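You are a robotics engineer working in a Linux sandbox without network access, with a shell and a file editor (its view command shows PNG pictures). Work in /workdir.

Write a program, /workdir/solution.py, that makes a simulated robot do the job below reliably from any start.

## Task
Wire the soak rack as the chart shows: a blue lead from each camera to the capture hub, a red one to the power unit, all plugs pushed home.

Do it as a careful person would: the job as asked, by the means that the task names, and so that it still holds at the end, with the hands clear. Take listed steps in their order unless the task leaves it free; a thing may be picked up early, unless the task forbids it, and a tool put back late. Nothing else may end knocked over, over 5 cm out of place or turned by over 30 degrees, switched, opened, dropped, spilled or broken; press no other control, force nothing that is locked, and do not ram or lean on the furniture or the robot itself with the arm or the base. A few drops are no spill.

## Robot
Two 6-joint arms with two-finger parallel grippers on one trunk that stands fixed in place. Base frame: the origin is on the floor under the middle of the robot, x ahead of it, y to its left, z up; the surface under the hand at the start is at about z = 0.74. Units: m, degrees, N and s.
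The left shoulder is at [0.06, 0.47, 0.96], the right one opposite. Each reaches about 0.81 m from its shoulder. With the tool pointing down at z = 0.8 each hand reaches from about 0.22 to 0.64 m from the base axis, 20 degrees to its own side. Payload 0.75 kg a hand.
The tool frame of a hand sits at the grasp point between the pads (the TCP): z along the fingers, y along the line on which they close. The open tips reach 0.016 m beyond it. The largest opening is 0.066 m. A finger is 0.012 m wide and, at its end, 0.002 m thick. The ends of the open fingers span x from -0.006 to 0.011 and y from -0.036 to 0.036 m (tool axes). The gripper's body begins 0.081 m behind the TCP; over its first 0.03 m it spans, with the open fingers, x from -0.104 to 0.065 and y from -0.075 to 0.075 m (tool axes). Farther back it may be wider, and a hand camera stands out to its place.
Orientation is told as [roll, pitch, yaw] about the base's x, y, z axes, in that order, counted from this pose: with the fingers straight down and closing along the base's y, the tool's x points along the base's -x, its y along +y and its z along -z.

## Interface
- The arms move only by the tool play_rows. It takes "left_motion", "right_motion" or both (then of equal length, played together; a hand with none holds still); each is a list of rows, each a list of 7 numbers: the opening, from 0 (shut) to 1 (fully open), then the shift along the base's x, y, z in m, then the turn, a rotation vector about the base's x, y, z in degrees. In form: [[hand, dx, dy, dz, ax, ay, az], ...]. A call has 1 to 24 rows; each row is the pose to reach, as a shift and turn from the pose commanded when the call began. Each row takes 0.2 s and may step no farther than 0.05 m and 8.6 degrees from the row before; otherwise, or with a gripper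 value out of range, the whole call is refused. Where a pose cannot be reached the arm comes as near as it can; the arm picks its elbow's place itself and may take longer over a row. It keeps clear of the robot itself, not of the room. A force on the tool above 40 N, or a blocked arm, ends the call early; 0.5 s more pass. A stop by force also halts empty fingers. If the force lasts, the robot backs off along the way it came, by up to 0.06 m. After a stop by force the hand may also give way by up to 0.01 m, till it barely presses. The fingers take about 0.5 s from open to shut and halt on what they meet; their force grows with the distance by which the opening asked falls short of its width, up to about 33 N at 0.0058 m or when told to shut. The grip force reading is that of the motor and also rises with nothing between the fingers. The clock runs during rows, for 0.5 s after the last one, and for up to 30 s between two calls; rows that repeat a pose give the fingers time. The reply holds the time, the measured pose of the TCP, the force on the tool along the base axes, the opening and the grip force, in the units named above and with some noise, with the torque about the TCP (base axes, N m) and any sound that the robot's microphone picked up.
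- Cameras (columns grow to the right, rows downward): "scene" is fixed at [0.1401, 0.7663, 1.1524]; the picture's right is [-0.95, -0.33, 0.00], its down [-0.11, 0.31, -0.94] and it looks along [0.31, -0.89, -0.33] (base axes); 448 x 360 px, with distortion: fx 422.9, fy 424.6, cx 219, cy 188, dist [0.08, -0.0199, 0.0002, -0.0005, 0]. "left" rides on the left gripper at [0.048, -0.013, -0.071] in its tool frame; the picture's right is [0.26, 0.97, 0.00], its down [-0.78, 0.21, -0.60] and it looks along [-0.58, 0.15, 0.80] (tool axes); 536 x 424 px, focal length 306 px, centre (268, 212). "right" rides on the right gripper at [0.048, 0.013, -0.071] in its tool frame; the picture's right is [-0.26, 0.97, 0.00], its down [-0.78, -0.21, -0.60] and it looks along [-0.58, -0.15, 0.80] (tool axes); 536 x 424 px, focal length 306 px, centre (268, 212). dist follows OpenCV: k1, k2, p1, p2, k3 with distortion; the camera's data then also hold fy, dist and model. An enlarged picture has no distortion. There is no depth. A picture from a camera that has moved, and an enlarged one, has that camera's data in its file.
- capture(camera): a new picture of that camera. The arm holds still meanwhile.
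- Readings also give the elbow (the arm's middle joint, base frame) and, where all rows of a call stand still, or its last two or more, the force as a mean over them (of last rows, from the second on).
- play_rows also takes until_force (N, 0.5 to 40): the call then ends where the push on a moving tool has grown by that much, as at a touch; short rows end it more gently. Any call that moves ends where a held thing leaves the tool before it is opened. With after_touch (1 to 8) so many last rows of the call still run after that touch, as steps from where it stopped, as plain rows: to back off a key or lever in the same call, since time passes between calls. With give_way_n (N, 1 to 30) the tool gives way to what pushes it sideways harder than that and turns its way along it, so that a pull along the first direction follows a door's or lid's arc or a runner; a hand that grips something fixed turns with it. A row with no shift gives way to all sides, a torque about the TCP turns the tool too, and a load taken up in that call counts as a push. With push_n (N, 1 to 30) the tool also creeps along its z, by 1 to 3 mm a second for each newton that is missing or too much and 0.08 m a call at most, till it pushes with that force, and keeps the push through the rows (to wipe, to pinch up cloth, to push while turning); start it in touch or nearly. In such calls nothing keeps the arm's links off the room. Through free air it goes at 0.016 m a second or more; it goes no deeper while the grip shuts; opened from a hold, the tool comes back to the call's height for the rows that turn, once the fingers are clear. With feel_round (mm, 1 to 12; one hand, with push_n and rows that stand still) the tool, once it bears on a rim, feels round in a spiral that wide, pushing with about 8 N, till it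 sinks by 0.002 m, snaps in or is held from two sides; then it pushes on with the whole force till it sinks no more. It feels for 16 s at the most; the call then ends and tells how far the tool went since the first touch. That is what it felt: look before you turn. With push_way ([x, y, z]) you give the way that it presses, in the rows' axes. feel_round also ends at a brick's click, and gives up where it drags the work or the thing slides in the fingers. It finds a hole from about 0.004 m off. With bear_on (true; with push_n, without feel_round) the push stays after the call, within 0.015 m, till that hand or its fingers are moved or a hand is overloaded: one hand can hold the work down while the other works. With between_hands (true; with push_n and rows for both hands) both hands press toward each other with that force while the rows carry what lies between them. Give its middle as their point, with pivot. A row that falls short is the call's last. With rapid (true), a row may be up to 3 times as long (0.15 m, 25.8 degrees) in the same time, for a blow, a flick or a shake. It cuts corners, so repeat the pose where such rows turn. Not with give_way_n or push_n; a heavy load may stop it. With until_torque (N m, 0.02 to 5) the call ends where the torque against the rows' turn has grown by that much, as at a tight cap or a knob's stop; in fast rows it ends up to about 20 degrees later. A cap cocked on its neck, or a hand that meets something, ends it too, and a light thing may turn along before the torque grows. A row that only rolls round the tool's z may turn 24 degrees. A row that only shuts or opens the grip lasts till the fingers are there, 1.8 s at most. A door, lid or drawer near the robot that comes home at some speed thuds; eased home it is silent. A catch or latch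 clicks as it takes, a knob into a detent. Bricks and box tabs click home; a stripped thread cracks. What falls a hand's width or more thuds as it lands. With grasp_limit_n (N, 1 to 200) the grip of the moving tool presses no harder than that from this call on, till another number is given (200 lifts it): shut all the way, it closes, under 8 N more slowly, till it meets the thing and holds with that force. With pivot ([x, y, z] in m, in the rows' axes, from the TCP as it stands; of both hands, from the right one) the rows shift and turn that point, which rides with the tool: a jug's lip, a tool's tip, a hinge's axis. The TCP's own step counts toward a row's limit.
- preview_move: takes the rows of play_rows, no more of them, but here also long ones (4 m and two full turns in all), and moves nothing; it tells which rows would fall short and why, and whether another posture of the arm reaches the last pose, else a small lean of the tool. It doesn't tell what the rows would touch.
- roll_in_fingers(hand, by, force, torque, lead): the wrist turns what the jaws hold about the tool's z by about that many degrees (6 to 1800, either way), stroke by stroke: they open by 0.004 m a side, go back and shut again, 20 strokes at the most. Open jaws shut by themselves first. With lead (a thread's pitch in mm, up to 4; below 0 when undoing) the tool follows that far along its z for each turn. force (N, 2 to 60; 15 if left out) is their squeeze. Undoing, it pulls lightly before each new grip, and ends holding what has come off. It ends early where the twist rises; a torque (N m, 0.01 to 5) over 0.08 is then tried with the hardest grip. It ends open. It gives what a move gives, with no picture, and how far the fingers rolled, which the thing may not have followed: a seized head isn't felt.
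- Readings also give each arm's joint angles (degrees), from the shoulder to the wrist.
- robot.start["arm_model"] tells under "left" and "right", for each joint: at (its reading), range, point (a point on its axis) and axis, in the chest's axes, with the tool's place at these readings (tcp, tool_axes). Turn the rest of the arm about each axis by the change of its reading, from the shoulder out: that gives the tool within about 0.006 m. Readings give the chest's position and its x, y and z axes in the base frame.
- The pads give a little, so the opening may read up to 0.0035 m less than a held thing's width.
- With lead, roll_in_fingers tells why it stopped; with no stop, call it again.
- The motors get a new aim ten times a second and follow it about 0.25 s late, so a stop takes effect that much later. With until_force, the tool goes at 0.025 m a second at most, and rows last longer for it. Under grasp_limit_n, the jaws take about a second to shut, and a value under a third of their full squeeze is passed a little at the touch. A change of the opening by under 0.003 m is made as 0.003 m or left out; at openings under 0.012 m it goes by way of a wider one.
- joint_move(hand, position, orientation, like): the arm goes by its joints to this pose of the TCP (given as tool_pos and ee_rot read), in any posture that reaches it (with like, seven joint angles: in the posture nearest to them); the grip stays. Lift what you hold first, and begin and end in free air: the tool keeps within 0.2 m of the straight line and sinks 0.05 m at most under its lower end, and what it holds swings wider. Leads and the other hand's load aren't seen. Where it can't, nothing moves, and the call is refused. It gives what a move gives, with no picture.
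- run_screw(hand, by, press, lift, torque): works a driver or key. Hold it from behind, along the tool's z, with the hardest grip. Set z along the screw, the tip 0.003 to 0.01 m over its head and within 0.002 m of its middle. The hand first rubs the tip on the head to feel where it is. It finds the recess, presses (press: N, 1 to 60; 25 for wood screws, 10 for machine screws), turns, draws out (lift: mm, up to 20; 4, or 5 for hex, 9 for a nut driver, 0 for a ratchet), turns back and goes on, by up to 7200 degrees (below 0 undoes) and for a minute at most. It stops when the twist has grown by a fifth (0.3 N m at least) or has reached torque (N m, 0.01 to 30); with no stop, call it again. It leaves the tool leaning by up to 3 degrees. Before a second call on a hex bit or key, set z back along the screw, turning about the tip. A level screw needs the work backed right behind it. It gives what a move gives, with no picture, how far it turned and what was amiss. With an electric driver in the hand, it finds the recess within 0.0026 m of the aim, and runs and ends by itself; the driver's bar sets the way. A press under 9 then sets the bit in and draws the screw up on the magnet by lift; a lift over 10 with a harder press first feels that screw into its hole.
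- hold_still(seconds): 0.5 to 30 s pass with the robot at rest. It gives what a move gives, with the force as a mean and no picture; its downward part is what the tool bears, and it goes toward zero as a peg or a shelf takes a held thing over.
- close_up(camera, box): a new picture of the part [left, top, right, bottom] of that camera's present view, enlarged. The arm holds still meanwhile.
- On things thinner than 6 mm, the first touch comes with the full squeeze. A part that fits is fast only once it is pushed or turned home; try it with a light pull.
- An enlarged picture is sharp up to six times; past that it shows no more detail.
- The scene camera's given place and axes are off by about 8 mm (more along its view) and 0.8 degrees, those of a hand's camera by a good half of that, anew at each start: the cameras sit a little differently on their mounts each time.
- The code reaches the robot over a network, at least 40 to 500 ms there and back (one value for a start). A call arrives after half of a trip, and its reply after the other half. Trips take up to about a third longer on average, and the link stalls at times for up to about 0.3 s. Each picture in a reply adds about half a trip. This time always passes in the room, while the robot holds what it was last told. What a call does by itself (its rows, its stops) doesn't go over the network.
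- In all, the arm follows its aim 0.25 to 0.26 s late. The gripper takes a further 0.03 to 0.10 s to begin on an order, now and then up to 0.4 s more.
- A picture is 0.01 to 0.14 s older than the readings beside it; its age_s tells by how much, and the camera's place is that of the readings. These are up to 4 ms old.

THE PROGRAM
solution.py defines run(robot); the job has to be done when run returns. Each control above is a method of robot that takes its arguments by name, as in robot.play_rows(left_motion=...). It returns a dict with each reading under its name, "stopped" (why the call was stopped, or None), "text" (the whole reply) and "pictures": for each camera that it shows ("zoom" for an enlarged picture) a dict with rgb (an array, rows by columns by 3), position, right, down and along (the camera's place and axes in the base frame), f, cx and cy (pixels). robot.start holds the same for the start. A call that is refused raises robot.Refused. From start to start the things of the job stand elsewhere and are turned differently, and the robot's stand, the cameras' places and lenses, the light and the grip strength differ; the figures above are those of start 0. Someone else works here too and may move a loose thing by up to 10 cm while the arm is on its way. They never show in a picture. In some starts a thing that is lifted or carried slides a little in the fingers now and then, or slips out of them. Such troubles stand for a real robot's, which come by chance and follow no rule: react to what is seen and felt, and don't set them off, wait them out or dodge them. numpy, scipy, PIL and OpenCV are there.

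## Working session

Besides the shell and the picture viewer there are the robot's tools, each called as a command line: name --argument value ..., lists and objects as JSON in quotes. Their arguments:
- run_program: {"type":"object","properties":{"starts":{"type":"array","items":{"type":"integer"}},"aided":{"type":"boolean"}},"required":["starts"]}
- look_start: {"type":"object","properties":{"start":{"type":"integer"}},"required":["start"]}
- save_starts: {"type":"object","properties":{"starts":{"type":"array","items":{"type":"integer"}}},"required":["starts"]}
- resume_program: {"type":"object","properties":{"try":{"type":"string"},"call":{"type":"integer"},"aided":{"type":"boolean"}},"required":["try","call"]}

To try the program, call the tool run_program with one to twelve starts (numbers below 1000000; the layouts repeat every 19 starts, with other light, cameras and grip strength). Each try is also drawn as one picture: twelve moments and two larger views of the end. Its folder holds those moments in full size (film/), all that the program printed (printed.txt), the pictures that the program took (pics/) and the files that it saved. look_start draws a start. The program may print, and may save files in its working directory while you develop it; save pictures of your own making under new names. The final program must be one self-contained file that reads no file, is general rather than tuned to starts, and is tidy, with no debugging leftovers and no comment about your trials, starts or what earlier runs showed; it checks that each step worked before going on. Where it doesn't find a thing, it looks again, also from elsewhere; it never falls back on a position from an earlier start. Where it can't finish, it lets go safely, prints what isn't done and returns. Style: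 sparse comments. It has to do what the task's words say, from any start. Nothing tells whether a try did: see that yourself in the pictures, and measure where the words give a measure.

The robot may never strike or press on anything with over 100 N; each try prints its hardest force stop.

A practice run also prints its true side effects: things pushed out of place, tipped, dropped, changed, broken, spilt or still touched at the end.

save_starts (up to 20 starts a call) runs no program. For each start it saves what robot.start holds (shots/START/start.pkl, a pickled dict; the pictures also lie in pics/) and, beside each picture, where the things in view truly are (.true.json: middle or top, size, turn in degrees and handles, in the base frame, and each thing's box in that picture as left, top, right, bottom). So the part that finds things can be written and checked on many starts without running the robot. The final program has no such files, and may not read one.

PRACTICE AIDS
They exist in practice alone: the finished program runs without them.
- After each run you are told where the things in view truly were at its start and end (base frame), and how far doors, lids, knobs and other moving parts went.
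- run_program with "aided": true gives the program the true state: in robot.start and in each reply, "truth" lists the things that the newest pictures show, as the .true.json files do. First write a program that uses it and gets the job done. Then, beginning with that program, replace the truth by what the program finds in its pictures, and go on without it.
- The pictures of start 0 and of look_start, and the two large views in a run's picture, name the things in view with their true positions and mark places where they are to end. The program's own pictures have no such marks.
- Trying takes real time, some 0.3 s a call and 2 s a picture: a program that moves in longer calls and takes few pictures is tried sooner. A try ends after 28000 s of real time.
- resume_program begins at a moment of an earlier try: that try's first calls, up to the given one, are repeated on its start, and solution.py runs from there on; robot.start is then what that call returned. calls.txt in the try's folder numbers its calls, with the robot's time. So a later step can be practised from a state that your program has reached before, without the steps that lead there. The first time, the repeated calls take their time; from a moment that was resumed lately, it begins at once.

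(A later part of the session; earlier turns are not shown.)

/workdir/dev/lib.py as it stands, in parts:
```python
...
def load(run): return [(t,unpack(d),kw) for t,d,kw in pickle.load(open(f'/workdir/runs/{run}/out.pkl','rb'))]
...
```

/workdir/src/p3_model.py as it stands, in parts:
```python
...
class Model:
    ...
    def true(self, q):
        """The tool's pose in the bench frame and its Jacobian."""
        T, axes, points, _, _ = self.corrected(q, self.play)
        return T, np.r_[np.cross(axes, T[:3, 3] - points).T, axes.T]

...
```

```bash
cd /workdir && cat src/p4_plugs.py src/p1_geometry.py; cat dev/dbg.py dev/lib.py dev/show.py dev/mos.py
```

```text
# Plugs. A plug's frame sits where the metal leaves the body, with x along the metal.

SIZES = {"blue": (0.016, 0.010, 0.0018), "red": (0.012, 0.012, 0.001)}  # width, height, edge
BODY = 0.028
NECK = 0.010
METAL = 0.010


def plug_parts(colour, width, height, edge):
    """Points on the convex parts of a plug: body, strain relief, start of the cable."""
    a = np.radians(np.arange(0, 360, 10))
    quarter = np.radians(np.arange(0, 91, 15))

    def ring(x, radius):
        return np.c_[np.full(len(a), x), radius * np.cos(a), radius * np.sin(a)]

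    rims = [(x, edge * np.cos(b)) for b in quarter
            for x in (edge * (np.sin(b) - 1), edge * (1 - np.sin(b)) - BODY)]
    if colour == "red":
        body = np.vstack([ring(x, width / 2 - edge + r) for x, r in rims])
    else:
        out = np.sign(ring(0, 1) + 1e-9) * [0, width / 2 - edge, height / 2 - edge]
        body = np.vstack([ring(x, r) + out for x, r in rims])
    end = -BODY - NECK
    return (body, np.vstack([ring(-BODY, 0.0039), ring(end, 0.0025)]),
            np.vstack([ring(end, 0.0026), ring(end - 0.02, 0.004)]))


PARTS = {colour: plug_parts(colour, *size) for colour, size in SIZES.items()}


def outline(view, colour, T):
    """Points along a plug's outline in a view, with their outward directions in the picture."""
    hulls = []
    for part in PARTS[colour]:
        points = apply(T, part)
        px = view.project(points).astype(np.float32)
        order = cv2.convexHull(px, returnPoints=False).ravel()
        hulls.append((points[order], px[order]))
    spacing = view.f * 0.0008 / max(0.03, view.local(T[:3, 3])[2])
    found = []
    for k, (points, px) in enumerate(hulls[:2]):
        sides = np.roll(px, -1, 0) - px
        ends = np.r_[0, np.cumsum(norm(sides, axis=1))]
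        at = np.arange(0, ends[-1], max(spacing, 1.5))
        i = np.searchsorted(ends, at, "right") - 1
        share = ((at - ends[i]) / np.diff(ends)[i])[:, None]
        keep = np.ones(len(at), bool)
        for _, other in hulls[:k] + hulls[k + 1:]:
            keep &= [cv2.pointPolygonTest(other, p.tolist(), True) < -spacing * 0.7
                     for p in px[i] + share * sides[i]]
        normals = sides[i] @ [[0, -1], [1, 0]] / np.diff(ends)[i, None]
        found.append(np.c_[points[i] + share * (np.roll(points, -1, 0) - points)[i], normals][keep])
    found = np.vstack(found)
    return found[:, :3], found[:, 3:]


def find_edges(view, colour, px, normals, reach, any_ground):
    """Distance from each point to the nearest edge of something of the plug's colour."""
    steps = np.arange(-reach - 3, reach + 3.1, 0.5)
    rgb = sample(view.smooth, px[:, None] + steps[:, None] * normals[:, None])
    tints, steps = tint(rgb, colour), steps[6:-6]
    inside, outside = tints[:, :-12], tints[:, 12:]
    strength = tints[:, 4:-8] - tints[:, 8:-4]
    if any_ground:
        light = np.log(rgb.sum(2) + 20)
        strength = np.maximum(strength, 0) + 0.25 * np.abs(light[:, 4:-8] - light[:, 8:-4])
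        usable = (inside > 0.07) & (outside < inside) & (strength > 0.035)
    else:
        usable = (inside > 0.12) & (outside < 0.08) & (strength > 0.08)
    rows = np.arange(len(px))
    best = np.argmax(usable * strength / (1 + (steps / reach) ** 2), axis=1)
    change = rgb[:, 4:-8] - rgb[:, 8:-4]
    slope = np.einsum("nsc,nc->ns", change, change[rows, best])
    slope *= np.abs(steps - steps[best, None]) <= 2.5
    slope = np.clip(slope - 0.5 * slope.max(1, keepdims=True), 0, None)
    return slope @ steps / (slope.sum(1) + 1e-9), usable[rows, best]


def fit_plug(view, colour, T, doubt, search, free, any_ground=False):
    """Fits a plug's pose to its outline. Doubt is the expected error along and about its axes.

    Returns the pose and the share of the outline in plain view that was found.
    """
    centre = pose(None, [-BODY / 2, 0, 0])
    T = expected = T @ centre
    axes = np.kron(np.eye(2), T[:3, :3])
    prior = axes @ np.diag(np.asarray(doubt, float) ** -2) @ axes.T
    for reach in np.geomspace(search, 0.0007, 9):
        scale = view.f / max(0.03, view.local(T[:3, 3])[2])
        points, normals = outline(view, colour, T @ inverse(centre))
        px = view.project(points)
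        seen = ((px > 3) & (px < view.size - 4)).all(1)
        seen &= sample(free, (px + 2 * normals)[None])[0] > 0.5
        if seen.sum() < 0.25 * len(seen):
            return expected @ inverse(centre), 0.0
        points, normals, px = points[seen], normals[seen], px[seen]
        error, usable = find_edges(view, colour, px, normals, max(2, round(reach * scale)), any_ground)
        soft = max(0.7, reach * scale / 6)
        weight = usable / (1 + (error / soft) ** 2) / (4 * soft ** 2)
        slope = np.einsum("ni,nia->na", normals, view.slopes(points))
        J = np.c_[slope, np.cross(points - T[:3, 3], slope)]
        T = moved(T, np.linalg.solve((J.T * weight) @ J + prior,
                                     (J.T * weight) @ error + prior @ twist(expected, T)))
    hits = usable & (np.abs(error) < max(1.0, 0.0002 * scale))
    fit_plug.last = px, normals, error, usable, points, scale  #D
    return T @ inverse(centre), hits.sum() / max(len(hits), 0.6 * len(seen))


def best_fit(view, colour, guesses, doubt, fingers):
    """The best fit in a close view from these first guesses."""
    free, best = unhidden(view, fingers), (None, -1)
    for T in guesses:
        best = max(best, fit_plug(view, colour, T, doubt, 0.003, free, True), key=lambda fit: fit[1])
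        if best[1] > 0.9:
            break
    return best


def varied(T, x=0, z=0, roll=0, pitch=0):
    """A plug's pose shifted and turned about its middle."""
    centre = pose(None, [-BODY / 2, 0, 0])
    return T @ centre @ pose(euler(roll, pitch, 0), [x, 0, z]) @ inverse(centre)


def lying(colour, x, y, yaw):
    """Pose of a plug that lies on the table with the middle of its body at x, y."""
    return pose(euler(0, 0, yaw), [x, y, SIZES[colour][1] / 2]) @ pose(None, [BODY / 2, 0, 0])


def roll_of(T):
    return (np.degrees(np.arctan2(T[2, 1], T[2, 2])) + 90) % 180 - 90


def middle(T):
    return apply(T, [-BODY / 2, 0, 0])


def plug_stencils(colour):
    x, y = np.mgrid[32:-33:-1, 32:-33:-1] * 0.001
    half = SIZES[colour][0] / 2
    stencils = []
    for a in np.radians(np.arange(0, 360, 10)):
        along, aside = x * np.cos(a) + y * np.sin(a), np.abs(y * np.cos(a) - x * np.sin(a))
        body = (np.abs(along) < BODY / 2) & (aside < half)
        neck = (along < -BODY / 2) & (along > -0.028) & (aside < 0.0025)
        nose = (along > 0.018) & (along < 0.026) & (aside < 0.004)
        flanks = (np.abs(along) < 0.021) & (np.abs(aside - half - 0.005) < 0.002)
        stencils.append(sum(weight * part / part.sum() for weight, part in
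                            ((0.7, body), (0.3, neck), (-0.2, nose), (-0.6, flanks))))
    return np.array(stencils, np.float32)


PLUG_STENCILS = {colour: plug_stencils(colour) for colour in SIZES}
PLAN_CORNER, PLAN_SIZE = np.array([0.03, 0.58]), (1160, 430)


def plan_view(view, image, height=0.005):
    """The image as a plan of the table, at a millimetre a pixel with the rack at the top."""
    return view.flatten(image, [*PLAN_CORNER, height], [0, -0.001, 0], [-0.001, 0, 0], PLAN_SIZE)


def unhidden(view, hulls):
    """Mask of the pixels that these convex things leave free."""
    free = np.ones(view.size[::-1], np.float32)
    for hull in hulls:
        if view.local(hull)[:, 2].max() > 0.02:
            cv2.fillConvexPoly(free, cv2.convexHull(view.project(hull).astype(np.int32)), 0)
    return free


def find_plugs(view, colour, hulls=()):
    """Loose plugs in a view, each with the share of its outline that was found."""
    free = unhidden(view, [*view.fingers, *hulls])
    plan = plan_view(view, np.clip(tint(view.smooth, colour) / 0.16, 0, 1) * free)
    plan[:36] = plan[-33:] = plan[:, :33] = plan[:, -33:] = 0
    depth = cv2.distanceTransform((plan > 0.5).astype(np.uint8), cv2.DIST_L2, 5)
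    rows, columns = np.nonzero((depth[::2, ::2] > 4.4) & (depth[::2, ::2] < 16))
    if not len(rows):
        return []
    windows = np.lib.stride_tricks.sliding_window_view(plan, (65, 65))
    stencils = PLUG_STENCILS[colour].reshape(36, -1)
    scores = windows[2 * rows - 32, 2 * columns - 32].reshape(len(rows), -1) @ stencils.T
    places = PLAN_CORNER - 0.002 * np.c_[rows, columns]
    found = []
    for _ in range(14):
        k, turn = np.unravel_index(np.argmax(scores), scores.shape)
        if scores[k, turn] < 0.5:
            break
        fits = [fit_plug(view, colour, lying(colour, *places[k], 10 * turn + flip),
                         [0.006, 0.004, 0.001, 0.05, 0.05, 0.2], 0.005, free)
                for flip in (0, 180) if scores[k, (turn + flip // 10) % 36] > scores[k, turn] - 0.2]
        found.append(max(fits, key=lambda fit: fit[1]))
        scores[norm(places - places[k], axis=1) < 0.011] = 0
    return distinct(found)


def distinct(found):
    """The best of the finds at each place."""
    kept = []
    for T, share in sorted(found, key=lambda find: -find[1]):
        apart = [np.abs(apply(inverse(other), middle(T)) + [BODY / 2, 0, 0]) for other, _ in kept]
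        if share > 0.5 and not any(x < 0.024 and y < 0.008 for x, y, _ in apart):
            kept.append((T, share))
    return kept


# The chart

def read_chart(view):
    """The columns of the chart that a view shows whole, each as a score and its entries."""
    down = -0.001 * euler(0, 30, 0)[:, 2]
    flat = view.flatten(view.rgb, [0.19, 0.35, 0.15] - 170 * down, [0, -0.001, 0], down, (700, 280))
    ink = 255 - flat.min(2).astype(np.float32)
    columns = {}
    for column, names in (("camera", CAMERAS), ("blue", "1234"), ("red", "1234")):
        best = 0.8
        for scale in (0.92, 0.98, 1.04, 1.1):
            scores = {}
            for name in names:
                stencil = cv2.resize(STENCILS[name][3:-3], None, fx=scale, fy=scale)
                h, w = stencil.shape
                padded = np.pad(ink, ((h // 2, h), (w // 2, w)), "edge")
                score = cv2.matchTemplate(padded, cv2.GaussianBlur(stencil, (0, 0), 1),
                                          cv2.TM_CCOEFF_NORMED)[:280, :700]
                if column != "camera":
                    score *= cv2.blur(tint(flat.astype(np.float32), column), (21, 29)) > 0.05
                scores[name] = cv2.dilate(score, np.ones((9, 11)))
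            pitch = round(44 * scale)
            for order in itertools.permutations(names):
                score = np.min([scores[name][k * pitch:280 - (3 - k) * pitch]
                                for k, name in enumerate(order)], 0).max()
                if score > best:
                    best, columns[column] = score, (score, order)
    return columns


"""Wires the soak rack as its chart shows.

All planning is done in the bench frame: origin on the table under the middle of the rack's
face, x into the rack, y to the left, z up. Each arm calibrates itself to that frame on the
labels printed on the boxes, and keeps doing so with every picture that it takes.
"""
import base64
import itertools
import zlib

import cv2
import numpy as np
from scipy import ndimage, sparse
from scipy.optimize import linear_sum_assignment
from scipy.sparse.csgraph import dijkstra


# Geometry

def rot(vector):
    return cv2.Rodrigues(np.asarray(vector, float))[0]


def rotvec(matrix):
    return cv2.Rodrigues(np.ascontiguousarray(matrix[:3, :3]))[0].ravel()


def pose(turn=None, place=(0, 0, 0)):
    out = np.eye(4)
    if turn is not None:
        out[:3, :3] = turn
    out[:3, 3] = place
    return out


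def euler(roll, pitch, yaw):
    r, p, y = np.radians([roll, pitch, yaw])
    return rot([0, 0, y]) @ rot([0, p, 0]) @ rot([r, 0, 0])


def inverse(T):
    return pose(T[:3, :3].T, -T[:3, :3].T @ T[:3, 3])


def apply(T, points):
    return np.asarray(points, float) @ T[:3, :3].T + T[:3, 3]


def twist(goal, now):
    """Shift and turn that take one pose to another."""
    return np.r_[goal[:3, 3] - now[:3, 3], rotvec(goal[:3, :3] @ now[:3, :3].T)]


def moved(T, step):
    turn = rot(step[3:]) @ T[:3, :3] if len(step) > 3 else T[:3, :3]
    return pose(turn, T[:3, 3] + step[:3])


def heading(T):
    return np.degrees(np.arctan2(T[1, 0], T[0, 0]))


def wrap(degrees):
    return (degrees + 180) % 360 - 180


norm = np.linalg.norm
DOWN = np.diag([-1.0, 1, -1])


def tint(rgb, colour):
    """Positive on things of that colour, near zero on grey ones, negative on the mat."""
    own, green = rgb[..., 2 if colour == "blue" else 0], rgb[..., 1]
    return (own - green) / (own + green + 6)


class View:
    """A picture with the pose of its camera."""

    def __init__(self, picture, T):
        self.rgb = picture["rgb"]
        self.f = picture["f"]
        self.centre = np.array([picture["cx"], picture["cy"]]) - 0.5
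        self.size = np.array(self.rgb.shape[1::-1])
        self.smooth = cv2.GaussianBlur(self.rgb.astype(np.float32), (0, 0), 0.7)
        self.T = T

    def local(self, points):
        return (np.asarray(points, float) - self.T[:3, 3]) @ self.T[:3, :3]

    def project(self, points):
        c = self.local(points)
        return c[..., :2] / np.maximum(c[..., 2:], 1e-3) * self.f + self.centre

    def slopes(self, points):
        """Change of the points' pixels as the points move."""
        c = self.local(points)
        d = np.zeros((len(c), 2, 3))
        d[:, 0, 0] = d[:, 1, 1] = 1
        d[:, :, 2] = -c[:, :2] / c[:, 2:]
        return (self.f / c[:, 2])[:, None, None] * d @ self.T[:3, :3].T

    def flatten(self, image, origin, across, down, size):
        """The image as it lies on a plane, whose pixel steps are across and down."""
        K = np.array([[self.f, 0, self.centre[0]], [0, self.f, self.centre[1]], [0, 0, 1]])
        H = K @ self.T[:3, :3].T @ np.c_[across, down, np.asarray(origin) - self.T[:3, 3]]
        return cv2.warpPerspective(image, H, size, flags=cv2.INTER_LINEAR | cv2.WARP_INVERSE_MAP)


def camera_pose(picture):
    axes = np.c_[picture["right"], picture["down"], picture["along"]]
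    return pose(rot(rotvec(axes)), picture["position"])


def sample(image, pixels):
    pixels = np.asarray(pixels, np.float32)
    return cv2.remap(image, pixels[..., 0], pixels[..., 1], cv2.INTER_LINEAR,
                     borderMode=cv2.BORDER_REPLICATE)




import pickle, time
np.set_printoptions(precision=2,suppress=True,linewidth=220)
def ypr(T):
    R=T[:3,:3]; return np.degrees([np.arctan2(R[2,1],R[2,2]),-np.arcsin(R[2,0]),np.arctan2(R[1,0],R[0,0])])
def fmt(T): return np.r_[T[:3,3]*1e3,ypr(T)].round(1)
def mm(e): return np.asarray(e)*[1e3,1e3,1e3,57.3,57.3,57.3]
def pack(v): return dict(rgb=cv2.imencode('.png',v.rgb)[1].tobytes(),f=v.f,cx=v.centre[0]+.5,cy=v.centre[1]+.5,T=v.T,hidden=v.fingers,tool=v.tool,labels=getattr(v,'labels',-1))
OUT=[]
def keep(tag,v,**kw): OUT.append((tag,pack(v),kw)); return v
def dump(): pickle.dump(OUT,open('out.pkl','wb'))
LOGF=[]
def log(*a):
    if not LOGF: LOGF.append(open('log.txt','w'))
    print(*a,file=LOGF[0],flush=True)
class Enough(Exception): pass
FAILS=[]
def count_failure():
    FAILS.append(1)
    if len(FAILS)>=8: raise Enough()
import sys,glob,pickle,time
sys.path.insert(0,'/workdir/dev')
from sheet import sheet
import numpy as np
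np.set_printoptions(precision=2,suppress=True,linewidth=200)
for _f in sorted(glob.glob('/workdir/src/p*.py')): exec(compile(open(_f).read(),_f,'exec'))
def draw(v,colour,T,im=None,col=(255,255,0)):
    im=v.rgb.copy() if im is None else im
    p,n=outline(v,colour,T)
    for x,y in v.project(p):
        if 0<=x<im.shape[1]-1 and 0<=y<im.shape[0]-1: im[int(round(y)),int(round(x))]=col
    return im
def ypr(T):
    R=T[:3,:3]; return np.degrees([np.arctan2(R[2,1],R[2,2]),-np.arcsin(R[2,0]),np.arctan2(R[1,0],R[0,0])])
def fmt(T): return np.r_[T[:3,3]*1e3,ypr(T)]
exec(open('/workdir/dev/dbg.py').read())
def unpack(d):
    v=View(d,d['T']); v.hidden=v.fingers=d['hidden']; v.tool=d.get('tool'); v.labels=d['labels']; return v
def load(run): return [(t,unpack(d),kw) for t,d,kw in pickle.load(open(f'/workdir/runs/{run}/out.pkl','rb'))]
class Items:
    def __init__(s,run):
        s.files=sorted(glob.glob(f'/workdir/runs/{run}/items/*.pkl')); s.all=None
        if s.files: s.tags=[f.rsplit('_',1)[1][:-4] for f in s.files]
        else: s.all=pickle.load(open(f'/workdir/runs/{run}/out.pkl','rb')); s.tags=[o[0].split()[0] for o in s.all]
    def __len__(s): return len(s.tags)
    def __getitem__(s,i):
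        t,d,kw=s.all[i] if s.all else pickle.load(open(s.files[i],'rb'))
        if isinstance(d['rgb'],bytes): d=dict(d,rgb=cv2.imdecode(np.frombuffer(d['rgb'],np.uint8),1))
        return t,unpack(d),kw
    def where(s,*tag): return [i for i,t in enumerate(s.tags) if t in tag]
OLDF=np.array([[x, y, z] for z, xs, ys in ((0.0175, (-0.004, 0.011), (-0.001, 0.005)),(-0.062, (-0.028, 0.034), (-0.002, 0.045))) for x in xs for y in ys])
def old_tool(v):
    a,b=v.hidden; op=norm(a[0]-b[0])+0.002
    f=OLDF+[0,op/2,0]; P=np.vstack([f,f*[1,-1,1]]); Q=np.vstack([a,b])
    U,S,Vt=np.linalg.svd((Q-Q.mean(0)).T@(P-P.mean(0))); R=U@np.diag([1,1,np.linalg.det(U@Vt)])@Vt
    return pose(R,Q.mean(0)-R@P.mean(0)),op
TIGHT=np.array([[x, y, z] for z, xs, ys in ((0.0168, (-0.0035, 0.0095), (0.0, 0.0035)),(-0.055, (-0.017, 0.021), (0.006, 0.033))) for x in xs for y in ys])
def upgrade(v):
    T,op=old_tool(v); v.tool=T; s=np.sign((inverse(T)@v.T)[1,3])
    v.fingers=[apply(T,(TIGHT+[0,op/2,0])*[1,k,1]) for k in (s,-s)]; v.opening=op; v.side=s
    return v
from lib import *
O=Items(sys.argv[1]); cols=int(sys.argv[2]); sc=float(sys.argv[3]); W=O.where; sel=eval(sys.argv[4]) if len(sys.argv)>4 else range(len(O))
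ims=[];lab=[]
for i in sel:
    t,v,kw=O[i]; im=(255*(v.rgb/255.)**0.75).astype(np.uint8)
    if kw.get('T') is not None: draw(v,kw['colour'],kw['T'],im)
    if len(sys.argv)>5:
        for h in v.hidden: cv2.polylines(im,[cv2.convexHull(v.project(h).astype(np.int32))],True,(255,0,255),1)
    ims.append(im[::-1,::-1]); lab.append(f'{i} {t}')
sheet(ims,cols,'/workdir/v/a.png',sc,lab)
from lib import *
def mosaic(views,z=0.004):
    acc=np.zeros((*PLAN_SIZE[::-1],3),np.float32); best=np.zeros(PLAN_SIZE[::-1],np.float32)
    for v in views:
        fr=cv2.erode(unhidden(v,v.fingers),np.ones((7,7))); fr[:2]=fr[-2:]=0; fr[:,:2]=fr[:,-2:]=0
        X,Y=np.mgrid[:PLAN_SIZE[1],:PLAN_SIZE[0]]*-0.001+PLAN_CORNER[:,None,None]
        d=np.sqrt((X-v.T[0,3])**2+(Y-v.T[1,3])**2+v.T[2,3]**2)
        w=(plan_view(v,fr,z)>0.99)*(v.T[2,3]/d)**3
        im=plan_view(v,v.rgb,z).astype(np.float32); m=w>best; acc[m]=im[m]; best=np.maximum(best,w)
    return (255*(acc/255)**0.8).astype(np.uint8)
if __name__=='__main__':
    ims=[];lab=[]
    for run in sys.argv[1:]:
        O=Items(run); S=O.where('survey')
        for sel in (S[:8],S[-8:]):
            ims.append(mosaic([O[i][1] for i in sel])[:360,100:1060]); lab.append(run)
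    sheet(ims,2,'/workdir/v/a.png',1,lab)
```

```bash
cd /workdir && sed -n 1,70p src/p2_bench.py; ls runs runs/013 runs/013/* | head -80; ls shots
```

```text
# The bench and its labels

SOCKET_Z = 0.0323
BOX_TOP = SOCKET_Z + 0.0344
BOX_Y = {"blue": 0.240, "red": -0.240}
PORT_PITCH = 0.034
BAY_PITCH = 0.070
CAMERAS = "ABCD"

GLYPH_HEIGHT = 32
GLYPH_WIDTHS = {"1": 22, "2": 22, "3": 22, "4": 25, "A": 31, "B": 29, "C": 30, "D": 29,
                "DATA": 114, "POWER": 163, "CAPTURE": 210, "HUB": 94, "UNIT": 92}
GLYPH_BITS = (
    "eNqNlj3O3DYQhkegEbkwzAsESx/hA9JsESyv5HRbCCKDFClzBPsmUZ3mu0CAsEsZIhUNMJy8Q1Jeaf/gBR7sH8n5"
    "e2dEtZAZgfZkjEBkTmAGE+AHLwcI/z9j9OS0H9h4xdaP7LwGhgtZzuQ+JXImUTFpyDapZPKYTDHRMgfjeAHeWIZP"
    "Bf4lMkMgSzQsox8izk3GY6NX2XlVnB9KJnJ5XGxqmDSGStbByrmOvxRXuGKzyya5NEYbifQCPJEFztPAnhTQwPyD"
    "KF498Qgrox+T9iaO3sILhz1M+o9HOSJCBiq6v5PquZH/WNKLj4yPiBIpQeDyEQnAx0/E2RAHi8WGMkA6iCMohhz/"
    "LsWBm/UIVJDT+qWdq7jZqfYUP3ld8vWcrCvIZUAuw+w4FugAuawgnzgquIQ8tpyaWN2BcVSfg2Z4D3OIL9ugs9TM"
    "ERVobUbtrJAa5pr+/0nWyh7Zixpks0A0i4IeVFReLYMfPHzKj2ItYrzbqnq5ZS4N+Ab/RF+wY5PN2Jrgf9StTovE"
    "hWKQxPkjkiy5uIf4vTI9QOISIPBioWsTRrGV9MbeIPZcaRnZv74DB4AjlCwAWDgiVOhC9umuK8cnBHkgtwDqyOcE"
    "yqmu0U1G0D7HekYN0oIRDOUIf89E7wHdY+pIHTo3OZme7FsRG/uYWGIqtVdc1dQmJksuoC8g9xlgziAmgF7ZxeR6"
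    "TEONqfchlZ6/95hM6Z6/85jnPERKD5g6swJjJPdbxOmhI+0p4wSR3JSOmuJbnyx62ydRJ5lv0EQWbUwN0Ys93/bH"
    "Tkuu68hG9MhGt6rpqMqD1PLVhapfYZG6CQFkyV0grjpqmqp1MJd6oBY4V2wEW/dgFRxysVPPSrUGw3qO4q4l1d+t"
    "nFPkf6xbWk1Da8jY/Dpepexl02+847+Sx3CaVDidN0zy27hsOWxov6nGmfzpY9PD4aZUzH9udH1Bc5LaT3fIlURJ"
    "ZXxnYZkVBzdyrLOQf8VY+qUYHgo0MiMjJ0jpHelYp1Sfn1UbZjtDF3U9Q+uMSRvyRRNXs1NhdiqZnUljfo6LCjI/"
    "N6G+odZ/h1Yn3eqkeg+iqGo3V9Brufed9F/Y959pjzlfxSD9q7Z6Gkrr832+P8CHdX7wbU/maUiYE53hlrnjkHv3"
    "Kv3YetIAjZ4c4U7t/v6avoH5wTyrM0J8erL33HV87Pr90PQkz6sAIkjbmbnJy6lzfcey/XdZI4+2lfqsArHjLfPN"
    "2Hlp9utd7oYfvpRZ5lmnzredrkXL5aJltWr5tQiGfwa+6hnLDkOuWtr3kv1L/Cz37M+4s6Fnd8x7ao/vufTwNPiq"
    "+7fQ8JHefe8e2Km8/l3aFfDb+KjDm23deaNPW+t2d1ZJnZd7dW61rnc112v6DCe6+MlrsZk7qSM6Ci/Ht3RnbhX3"
    "BJl/Z9zxVqYHSF0wm0HE/S83vcndD+h6n17vf6Nvc4EXvhNzy5Paxu2u4l+/8/r83+xPndhzWvv6Qbxfr36d7Prk"
    "sfWZvGAURTybcrvimDoYQvuhrdxqdHtWi+PGbu73z3szq9h/P9/cdeZ+AbmGh1rTa52t9sWGh5OU+zn/AwV3U0Q=")


def load_stencils():
    bits = np.unpackbits(np.frombuffer(zlib.decompress(base64.b64decode(GLYPH_BITS)), np.uint8))
    sheet = bits.reshape(-1, GLYPH_HEIGHT).T
    cuts = np.cumsum(list(GLYPH_WIDTHS.values()))[:-1]
    shapes = dict(zip(GLYPH_WIDTHS, np.split(sheet, cuts, axis=1)))
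    shapes["slot"] = np.pad(np.zeros((26, 61)), 3, constant_values=1)
    shapes["jack"] = np.abs(np.hypot(*(np.mgrid[:32, :32] - 15.5)) - 14.4) < 1.6
    return {name: np.pad(shape.astype(np.float32), 7) for name, shape in shapes.items()}


def port_y(colour, number):
    return BOX_Y[colour] + (2.5 - number) * PORT_PITCH


def bay_y(camera, colour=None):
    side = {"blue": 0.5, "red": -0.5, None: 0}[colour]
    return (1.5 - CAMERAS.index(camera)) * BAY_PITCH + side * PORT_PITCH


def list_labels():
    """Each label's stencil name, its centre, and its steps for one stencil pixel."""
    labels = []

    def front(name, y, above, height):
        e = height / GLYPH_HEIGHT
        labels.append((name, *np.array([[0, y, SOCKET_Z + above], [0, -e, 0], [0, 0, -e]])))

    def top(name, y, x, height):
        e = height / GLYPH_HEIGHT
        labels.append((name, *np.array([[x, y, BOX_TOP], [0, -e, 0], [-e, 0, 0]])))

    for colour, shape, height in (("blue", "slot", 0.0071), ("red", "jack", 0.0079)):
        for number, aside in zip(range(1, 5), (-0.0002, 0.0002, 0.0002, 0.0001)):
            y = port_y(colour, number)
            front(str(number), y + aside, 0.0211, 0.0134)
            top(str(number), y + aside, 0.0143, 0.0163)
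            front(shape, y, 0, height)
runs:
002_start1
003_start0
004_start0
004_start1
004_start14
004_start4
005_start0
006_start0
007_start0
008_start0
009_start0
009_start1
009_start14
010_start0
010_start1
010_start14
010_start4
011_start0
012_start0
012_start14
013_start0
013_start1
013_start14
0
1
10
11
12
13
14
15
16
17
18
2
3
4
5
6
7
8
9ls: cannot access 'runs/013': No such file or directory
ls: cannot access 'runs/013/*': No such file or directory
```

```bash
cd /workdir && python dev/mos.py 013_start0 013_start1 013_start14 2>&1 | tail -3
```

```text
(no output)
```

View /workdir/v/a.png

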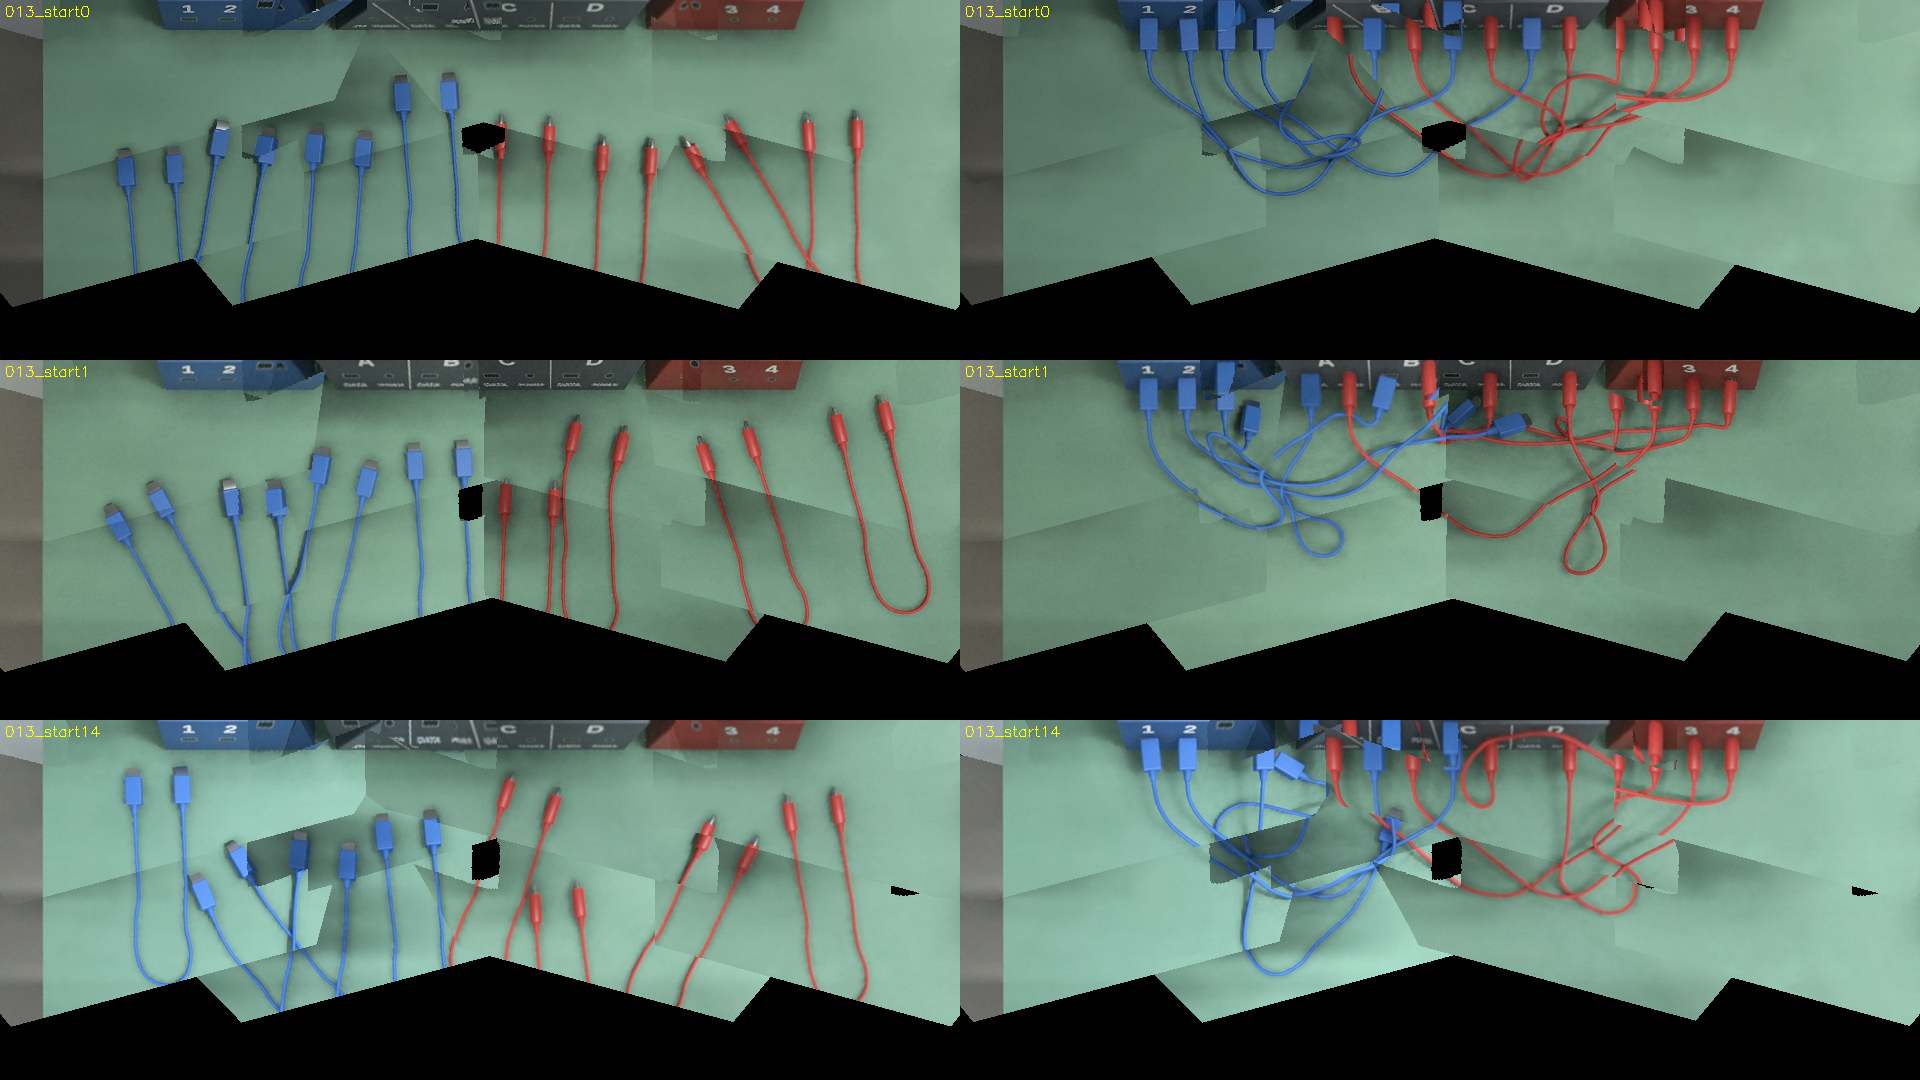

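```bash
cd /workdir && cat lay.py; ls shots/0 shots/0/pics; python - <<'E'
import json,glob
f=sorted(glob.glob('/workdir/shots/0/pics/*scene*.true.json'))[0]
d=json.load(open(f)); 
print(type(d), (d if isinstance(d,list) else list(d.items()))[:6])
E
```

```text
import json,glob,numpy as np,cv2
tiles=[]
for s in range(19):
    T={}
    for f in glob.glob(f'shots/{s}/pics/*.true.json'):
        for t in json.load(open(f))['things']:
            T[(t['name'],tuple(t['centre']))]=t
    im=np.full((200,400,3),255,np.uint8)
    def px(p): return (int(200-p[1]*420),int((0.58-p[0])*420))
    for (n,c),t in T.items():
        col=(255,0,0) if 'data' in n else (0,0,255)
        if 'plug' in n:
            a=np.radians(t['yaw']+90); d=np.array([np.cos(a),np.sin(a)])*0.023
            cv2.line(im,px(np.array(c[:2])-d),px(np.array(c[:2])+d),col,5)
        elif 'corners' in t:
            cv2.polylines(im,[np.array([px(p) for p in t['corners']])],True,col,1)
    cv2.putText(im,str(s),(5,20),0,0.6,(0,0,0),1); cv2.rectangle(im,(0,0),(399,199),(0,0,0))
    tiles.append(im)
    pl=[t for t in T.values() if 'plug' in t['name']]
    print(s,len(pl),set(n for n,c in T),'x',min(t['centre'][0] for t in pl),max(t['centre'][0] for t in pl),'y',min(t['centre'][1] for t in pl),max(t['centre'][1] for t in pl),'z',max(t['centre'][2] for t in pl),'yaw',min(t['yaw'] for t in pl)+90,max(t['yaw'] for t in pl)+90, set(t['tilt'] for t in pl))
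tiles.append(tiles[0]*0)
cv2.imwrite('v/lay.png',np.vstack([np.hstack(tiles[i:i+4]) for i in range(0,20,4)]))
shots/0:
pics
start.pkl

shots/0/pics:
000_left.json
000_left.png
000_left.true.json
000_right.json
000_right.png
000_right.true.json
000_scene.json
000_scene.png
000_scene.true.json
<class 'dict'> [('time_s', 0.0), ('things', [{'name': 'data lead', 'centre': [0.278, 0.262, 0.742], 'corners': [[0.205, 0.275, 0.741], [0.205, 0.239, 0.741], [0.372, 0.245, 0.745], [0.369, 0.292, 0.745]], 'top_z': 0.745, 'box': [186, 298, 308, 341]}, {'name': 'data plug', 'centre': [0.39, 0.294, 0.745], 'size': [0.016, 0.01, 0.046], 'yaw': -85.0, 'tilt': 90, 'foot_top_z': [0.74, 0.75], 'box': [156, 308, 187, 322]}, {'name': 'data plug', 'centre': [0.393, 0.246, 0.745], 'size': [0.016, 0.01, 0.046], 'yaw': -86.0, 'tilt': 90, 'foot_top_z': [0.74, 0.75], 'box': [169, 290, 198, 303]}, {'name': 'data lead', 'centre': [0.304, 0.198, 0.743], 'corners': [[0.227, 0.193, 0.743], [0.391, 0.158, 0.745], [0.399, 0.205, 0.745], [0.236, 0.229, 0.745]], 'top_z': 0.745, 'box': [191, 269, 296, 313]}, {'name': 'data plug', 'centre': [0.42, 0.201, 0.745], 'size': [0.016, 0.01, 0.046], 'yaw': -100.0, 'tilt': 90, 'foot_top_z': [0.74, 0.75], 'box': [168, 273, 192, 286]}, {'name': 'data plug', 'centre': [0.412, 0.154, 0.745], 'size': [0.016, 0.01, 0.046], 'yaw': -101.0, 'tilt': 90, 'foot_top_z': [0.74, 0.75], 'box': [183, 260, 207, 272]}, {'name': 'data lead', 'centre': [0.298, 0.092, 0.742], 'corners': [[0.222, 0.08, 0.742], [0.388, 0.059, 0.745], [0.393, 0.107, 0.745], [0.228, 0.116, 0.742]], 'top_z': 0.745, 'box': [215, 244, 310, 277]}, {'name': 'data plug', 'centre': [0.414, 0.105, 0.745], 'size': [0.016, 0.01, 0.046], 'yaw': -96.0, 'tilt': 90, 'foot_top_z': [0.74, 0.75], 'box': [193, 248, 215, 259]}, {'name':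 'data plug', 'centre': [0.409, 0.057, 0.745], 'size': [0.016, 0.01, 0.046], 'yaw': -96.0, 'tilt': 90, 'foot_top_z': [0.74, 0.75], 'box': [204, 238, 226, 247]}, {'name': 'data lead', 'centre': [0.352, -0.014, 0.742], 'corners': [[0.279, -0.001, 0.742], [0.278, -0.038, 0.742], [0.446, -0.031, 0.745], [0.443, 0.017, 0.745]], 'top_z': 0.745, 'box': [207, 221, 292, 243]}, {'name': 'data plug', 'centre': [0.464, 0.018, 0.745], 'size': [0.016, 0.01, 0.046], 'yaw': -86.0, 'tilt': 90, 'foot_top_z': [0.74, 0.75], 'box': [187, 226, 208, 234]}, {'name': 'data plug', 'centre': [0.467, -0.03, 0.745], 'size': [0.016, 0.01, 0.046], 'yaw': -86.0, 'tilt': 90, 'foot_top_z': [0.74, 0.75], 'box': [194, 217, 214, 225]}, {'name': 'power lead', 'centre': [0.311, -0.1, 0.742], 'corners': [[0.235, -0.117, 0.742], [0.403, -0.128, 0.746], [0.404, -0.08, 0.746], [0.239, -0.08, 0.742]], 'top_z': 0.746, 'box': [239, 207, 318, 229]}, {'name': 'power plug', 'centre': [0.426, -0.081, 0.746], 'size': [0.012, 0.012, 0.046], 'yaw': -92.0, 'tilt': 90, 'foot_top_z': [0.74, 0.752], 'box': [220, 210, 239, 218]}, {'name': 'power plug', 'centre': [0.424, -0.128, 0.746], 'size': [0.012, 0.012, 0.046], 'yaw': -92.0, 'tilt': 90, 'foot_top_z': [0.74, 0.752], 'box': [227, 204, 245, 210]}, {'name': 'power lead', 'centre': [0.289, -0.199, 0.742], 'corners': [[0.213, -0.214, 0.742], [0.381, -0.228, 0.746], [0.383, -0.18, 0.746], [0.218, -0.178, 0.742]], 'top_z': 0.746, 'box': [259, 194, 332, 213]}])]
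```

```bash
cd /workdir && grep -n "==\|FAILED\|pop\|grip\|STOP" runs/013_start1/log.txt | head -120
```

```text
19:== red plug for power unit port 4 [ -39.9 -267.4    5.8   -0.1    0.1   17.6] t 84.2 pic 8
22:  grip -14 26 13.2
38:== red plug for camera C [ -54.3 -221.4    5.4   -0.5    0.2   17.7] t 138.4 pic 13
41:  grip -14 26 15.8
57:== red plug for camera B [-33.8 -95.8   5.7  -0.1   0.4 -12.5] t 182.5 pic 18
60:  grip -14 26 21.1
90:== red plug for power unit port 3 [ -44.8 -143.1    5.2    0.    -0.   -12.9] t 246.9 pic 25
94:  grip -14 26 10.4
111:== blue plug for hub port 2 [-65.2 157.    4.7   0.1   0.6 -10.2] t 296.9 pic 30
114:  grip -14 30 21.5
130:== blue plug for camera C [-78.9 108.7   3.7  -7.4  -0.7 -15.1] t 345.5 pic 35
134:  grip -14 30 21.5
137:== blue plug for camera C [-181.   36.    5.    0.   -0.    0.] t 396.0 pic 38
141:  grip -15 26 4.9
168:== blue plug for hub port 1 [-98.3 250.7   4.5   0.2   1.    8.9] t 471.4 pic 44
172:  grip -14 30 12.4
188:== blue plug for camera B [-90.6 193.7   4.   -3.6   1.1  18.8] t 519.6 pic 49
192:  grip -14 30 8.7
255:== blue plug for hub port 3 [-123.7  367.4    4.5   -0.4    0.7   28.4] t 639.2 pic 59
258:  grip -14 30 21.6
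274:== blue plug for camera A [-100.5  324.4    3.7   -5.9   -0.4   27.9] t 682.7 pic 64
277:  grip -14 30 21.6
316:== blue plug for camera D [-58.5  17.9   4.4  -1.2   0.4   2.4] t 763.5 pic 71
319:  grip -13 30 -0.5
322:       ['heard: pop']
345:       ['heard: pop, snap']
348:== blue plug for hub port 4 [-61.4  66.6   4.1   2.3   0.7   4.1] t 837.4 pic 77
351:  grip -12 30 -1.9
368:== red plug for power unit port 2 [ -13.5 -400.9    5.9    0.1    0.    15.2] t 891.4 pic 82
371:  grip -14 26 21.1
390:== red plug for camera D [ -25.3 -353.9    5.4    0.2   -0.1   14.3] t 947.4 pic 88
394:  grip -14 26 21.2
410:== red plug for camera A [-96.3 -29.9   5.4   0.2   0.5   2.3] t 995.8 pic 93
413:  grip -18 26 5.4
429:== red plug for power unit port 1 [-95.6 -69.9   5.2  -0.5   0.6  -7.7] t 1049.1 pic 98
432:  grip -14 26 12.1
464:== red plug for power unit port 4 [  -2.9 -290.5   32.2    0.5   -0.1   -4.6] t 1139.7 pic 119
472:  FAILED it was not found
473:== red plug for power unit port 4 [   0.9 -285.9    6.4    0.2   -0.1   -5. ] t 1219.9 pic 139
476:  FAILED it was not found
477:== red plug for power unit port 4 [   0.9 -285.9    6.4    0.2   -0.1   -5. ] t 1293.7 pic 158
480:  FAILED it was not found
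481:== red plug for power unit port 4 [   0.9 -286.     6.4    0.2   -0.1   -5. ] t 1367.6 pic 177
484:  FAILED it was not found
485:== blue plug for hub port 2 [-38.  203.9   4.6   1.1   0.7  36.7] t 1441.2 pic 196
488:  grip -17 23 3.2
491:       ['heard: pop']
501:       ['heard: pop']
506:== blue plug for camera C [-11.6 -20.4   4.9   0.2   0.1  21.4] t 1492.2 pic 201
510:  FAILED it lies out of reach
511:== blue plug for camera C [-14.4 -32.7   4.4  89.4  -0.5 -50. ] t 1541.0 pic 212
514:  FAILED it lies out of reach
515:== blue plug for camera C [-14.8 -32.8   5.2  89.9  -0.9 -50.1] t 1543.9 pic 214
518:  FAILED it lies out of reach
519:== blue plug for camera C [-14.5 -32.8   4.6  89.6  -0.6 -50. ] t 1546.8 pic 216
522:  FAILED it lies out of reach
```

```bash
cd /workdir && python lay.py | cut -c1-10,60-260; sed -n 316,366p runs/013_start1/log.txt
```

```text
0 10 {'dat x 0.39 0.467 y -0.128 0.294 z 0.746 yaw -11.0 5.0 {90}
1 10 {'dat x 0.397 0.46 y -0.083 0.351 z 0.746 yaw -14.0 28.0 {90}
2 10 {'dat x 0.389 0.48 y 0.01 0.44 z 0.746 yaw -18.0 17.0 {90, 87}
3 10 {'dat x 0.39 0.499 y -0.109 0.335 z 0.746 yaw -20.0 19.0 {90}
4 10 {'dat x 0.42 0.487 y 0.017 0.441 z 0.746 yaw -24.0 13.0 {90}
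5 10 {'dat x 0.369 0.489 y -0.186 0.251 z 0.746 yaw -19.0 16.0 {90}
6 10 {'dat x 0.4 0.504 y -0.112 0.328 z 0.746 yaw -27.0 19.0 {90, 87}
7 10 {'dat x 0.379 0.484 y -0.075 0.349 z 0.746 yaw -9.0 35.0 {88, 90}
8 10 {'dat x 0.429 0.476 y -0.082 0.372 z 0.746 yaw -23.0 20.0 {90}
9 10 {'dat x 0.438 0.489 y -0.097 0.36 z 0.746 yaw -7.0 24.0 {90}
10 10 {'da} x 0.363 0.487 y -0.002 0.399 z 0.746 yaw -15.0 27.0 {90}
11 10 {'da} x 0.385 0.506 y -0.073 0.371 z 0.746 yaw -19.0 22.0 {90}
12 10 {'da} x 0.375 0.472 y -0.077 0.375 z 0.746 yaw -35.0 8.0 {90}
13 10 {'da} x 0.382 0.48 y -0.09 0.388 z 0.746 yaw -27.0 8.0 {90}
14 10 {'da} x 0.388 0.493 y -0.182 0.236 z 0.746 yaw -18.0 31.0 {90}
15 10 {'da} x 0.408 0.466 y -0.076 0.34 z 0.746 yaw -12.0 24.0 {90}
16 10 {'da} x 0.412 0.482 y -0.083 0.39 z 0.746 yaw -13.0 16.0 {90}
17 10 {'da} x 0.38 0.483 y -0.073 0.357 z 0.746 yaw -22.0 11.0 {90}
18 10 {'da} x 0.379 0.482 y -0.102 0.281 z 0.746 yaw -27.0 4.0 {90}
== blue plug for camera D [-58.5  17.9   4.4  -1.2   0.4   2.4] t 763.5 pic 71
  close [-58.8  18.5   4.6   1.2   0.1   3.5] 0.9
  plan ('right', -34)
  grip -13 30 -0.5
  hover [-0.1  0.1  0.4 -0.8  0.1  0.1] 0.86
  at [-2.42  0.32 -2.56 -0.31  0.48  0.13] 0.0
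       ['heard: pop']
  held [ 1.2  0.3 -1.8  0.7  0.7  1.7] 0.86 labels 2 play [-0.02  0.02  0.01 -0.01 -0.01 -0.01] tip in plug [-11.73   0.11   3.12]
  lined [25.57  0.14  1.74 -0.49 -0.67 -1.98] 14
    step [-11.15  -0.06   0.05] [-7.6, -7.8, 3.5]
    step [-8.53  1.44 -0.11] [-8.8, -7.3, 2.2]
    step [-6.58  1.33 -0.54] [-7.4, -5.1, 3.2]
    step [-2.22  3.   -0.38] [-9.4, -6.7, 2.7]
    step [-0.5   2.61  0.35] [-9.4, -7.3, 2.0]
    step [1.45 2.75 0.32] [-7.7, -5.0, 3.6]
    push 3 [2.75 2.65 0.11] [ 0.12 -0.08  0.11] [-14.1, -7.6, 3.5] False
    push 6.5 [ 2.79  3.17 -0.4 ] [-0.04 -0.27 -0.1 ] [-16.9, -4.4, 5.4] False
    push 10 [ 2.68  3.49 -0.7 ] [-0.22 -0.26  0.18] [-17.0, 0.2, 6.3] False
  held [ 0.4 -0.2 -0.2 -0.3 -0.5 -0.2] 0.85 labels 2 play [ 0.    0.   -0.01 -0.01 -0.02 -0.02] tip in plug [-12.11   0.21   3.39]
  lined [27.21 -2.5  -1.62  0.09  0.73 -0.24] 14
    step [-12.11   1.2    1.24] [-7.7, -8.7, 2.4]
    step [-8.33  1.01  0.32] [-8.1, -7.1, 2.8]
    step [-5.43  1.6  -0.7 ] [-7.2, -7.1, 4.1]
    step [-2.18  2.31  0.  ] [-7.9, -7.5, 2.8]
    step [-1.45  2.14  0.42] [-7.5, -7.8, 2.8]
    step [0.56 2.15 0.14] [-9.1, -6.6, 2.9]
    push 3 [ 3.29  1.09 -0.1 ] [-0.26  0.04  0.08] [-10.7, -5.8, 4.7] False
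    push 6.5 [ 4.05  1.01 -0.34] [-0.35 -0.24  0.13] [-21.9, -10.0, 6.8] False
    push 10 [ 7.08  0.53 -0.26] [-0.68 -0.12  0.31] [-19.3, -5.5, 4.8] False
       ['heard: pop, snap']
    push 14 [12.33 -0.02  0.85] [-0.9   0.01  0.26] [-20.7, -3.1, 0.6] True
  home [ 1.  -0.3 -0.2  1.3  0.8  0.2] 0.83
== blue plug for hub port 4 [-61.4  66.6   4.1   2.3   0.7   4.1] t 837.4 pic 77
  close [-59.3  69.2   3.2  -0.4   1.7  28.8] 0.91
  plan ('left', -22)
  grip -12 30 -1.9
  hover [-0.5 -0.1  1.6 -0.3 -1.2 -0.1] 0.93
  at [-0.52  0.72 -0.84 -0.03  0.04  0.16] -0.0
  held [-1.4  0.2  0.3  0.3  1.   0.9] 0.71 labels 3 play [ 0.01 -0.   -0.01 -0.   -0.02 -0.01] tip in plug [-10.41  -0.01  -1.77]
  lined [28.28  0.44 -0.41 -0.32 -1.22 -0.73] 14
    step [-11.62   0.29  -1.01] [-8.0, 5.6, 2.4]
    step [-7.72 -0.68  0.11] [-9.7, 6.7, 2.2]
    step [-3.89 -0.88  0.94] [-5.5, 3.7, 4.8]
    step [-1.88  0.05  0.04] [-10.0, 6.1, 2.8]
    step [ 0.48 -0.65  0.12] [-10.8, 7.3, 3.0]
    step [ 0.9  -0.82  0.02] [-13.6, 8.1, 5.6]
    push 3 [ 1.26 -0.42 -0.38] [-0.   -0.42 -0.29] [-24.8, 12.8, 11.6] False
    push 6.5 [ 1.45 -0.13 -0.49] [-0.   -0.42 -0.29] [-24.8, 8.8, 12.5] False
    push 10 [6.42 0.99 0.08] [ 0.82  0.07 -0.6 ] [-19.3, 3.9, 6.2] False
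       ['heard: snap']
    push 14 [10.69  1.72 -0.12] [ 1.01  0.24 -0.51] [-26.5, 6.0, 4.6] True
```

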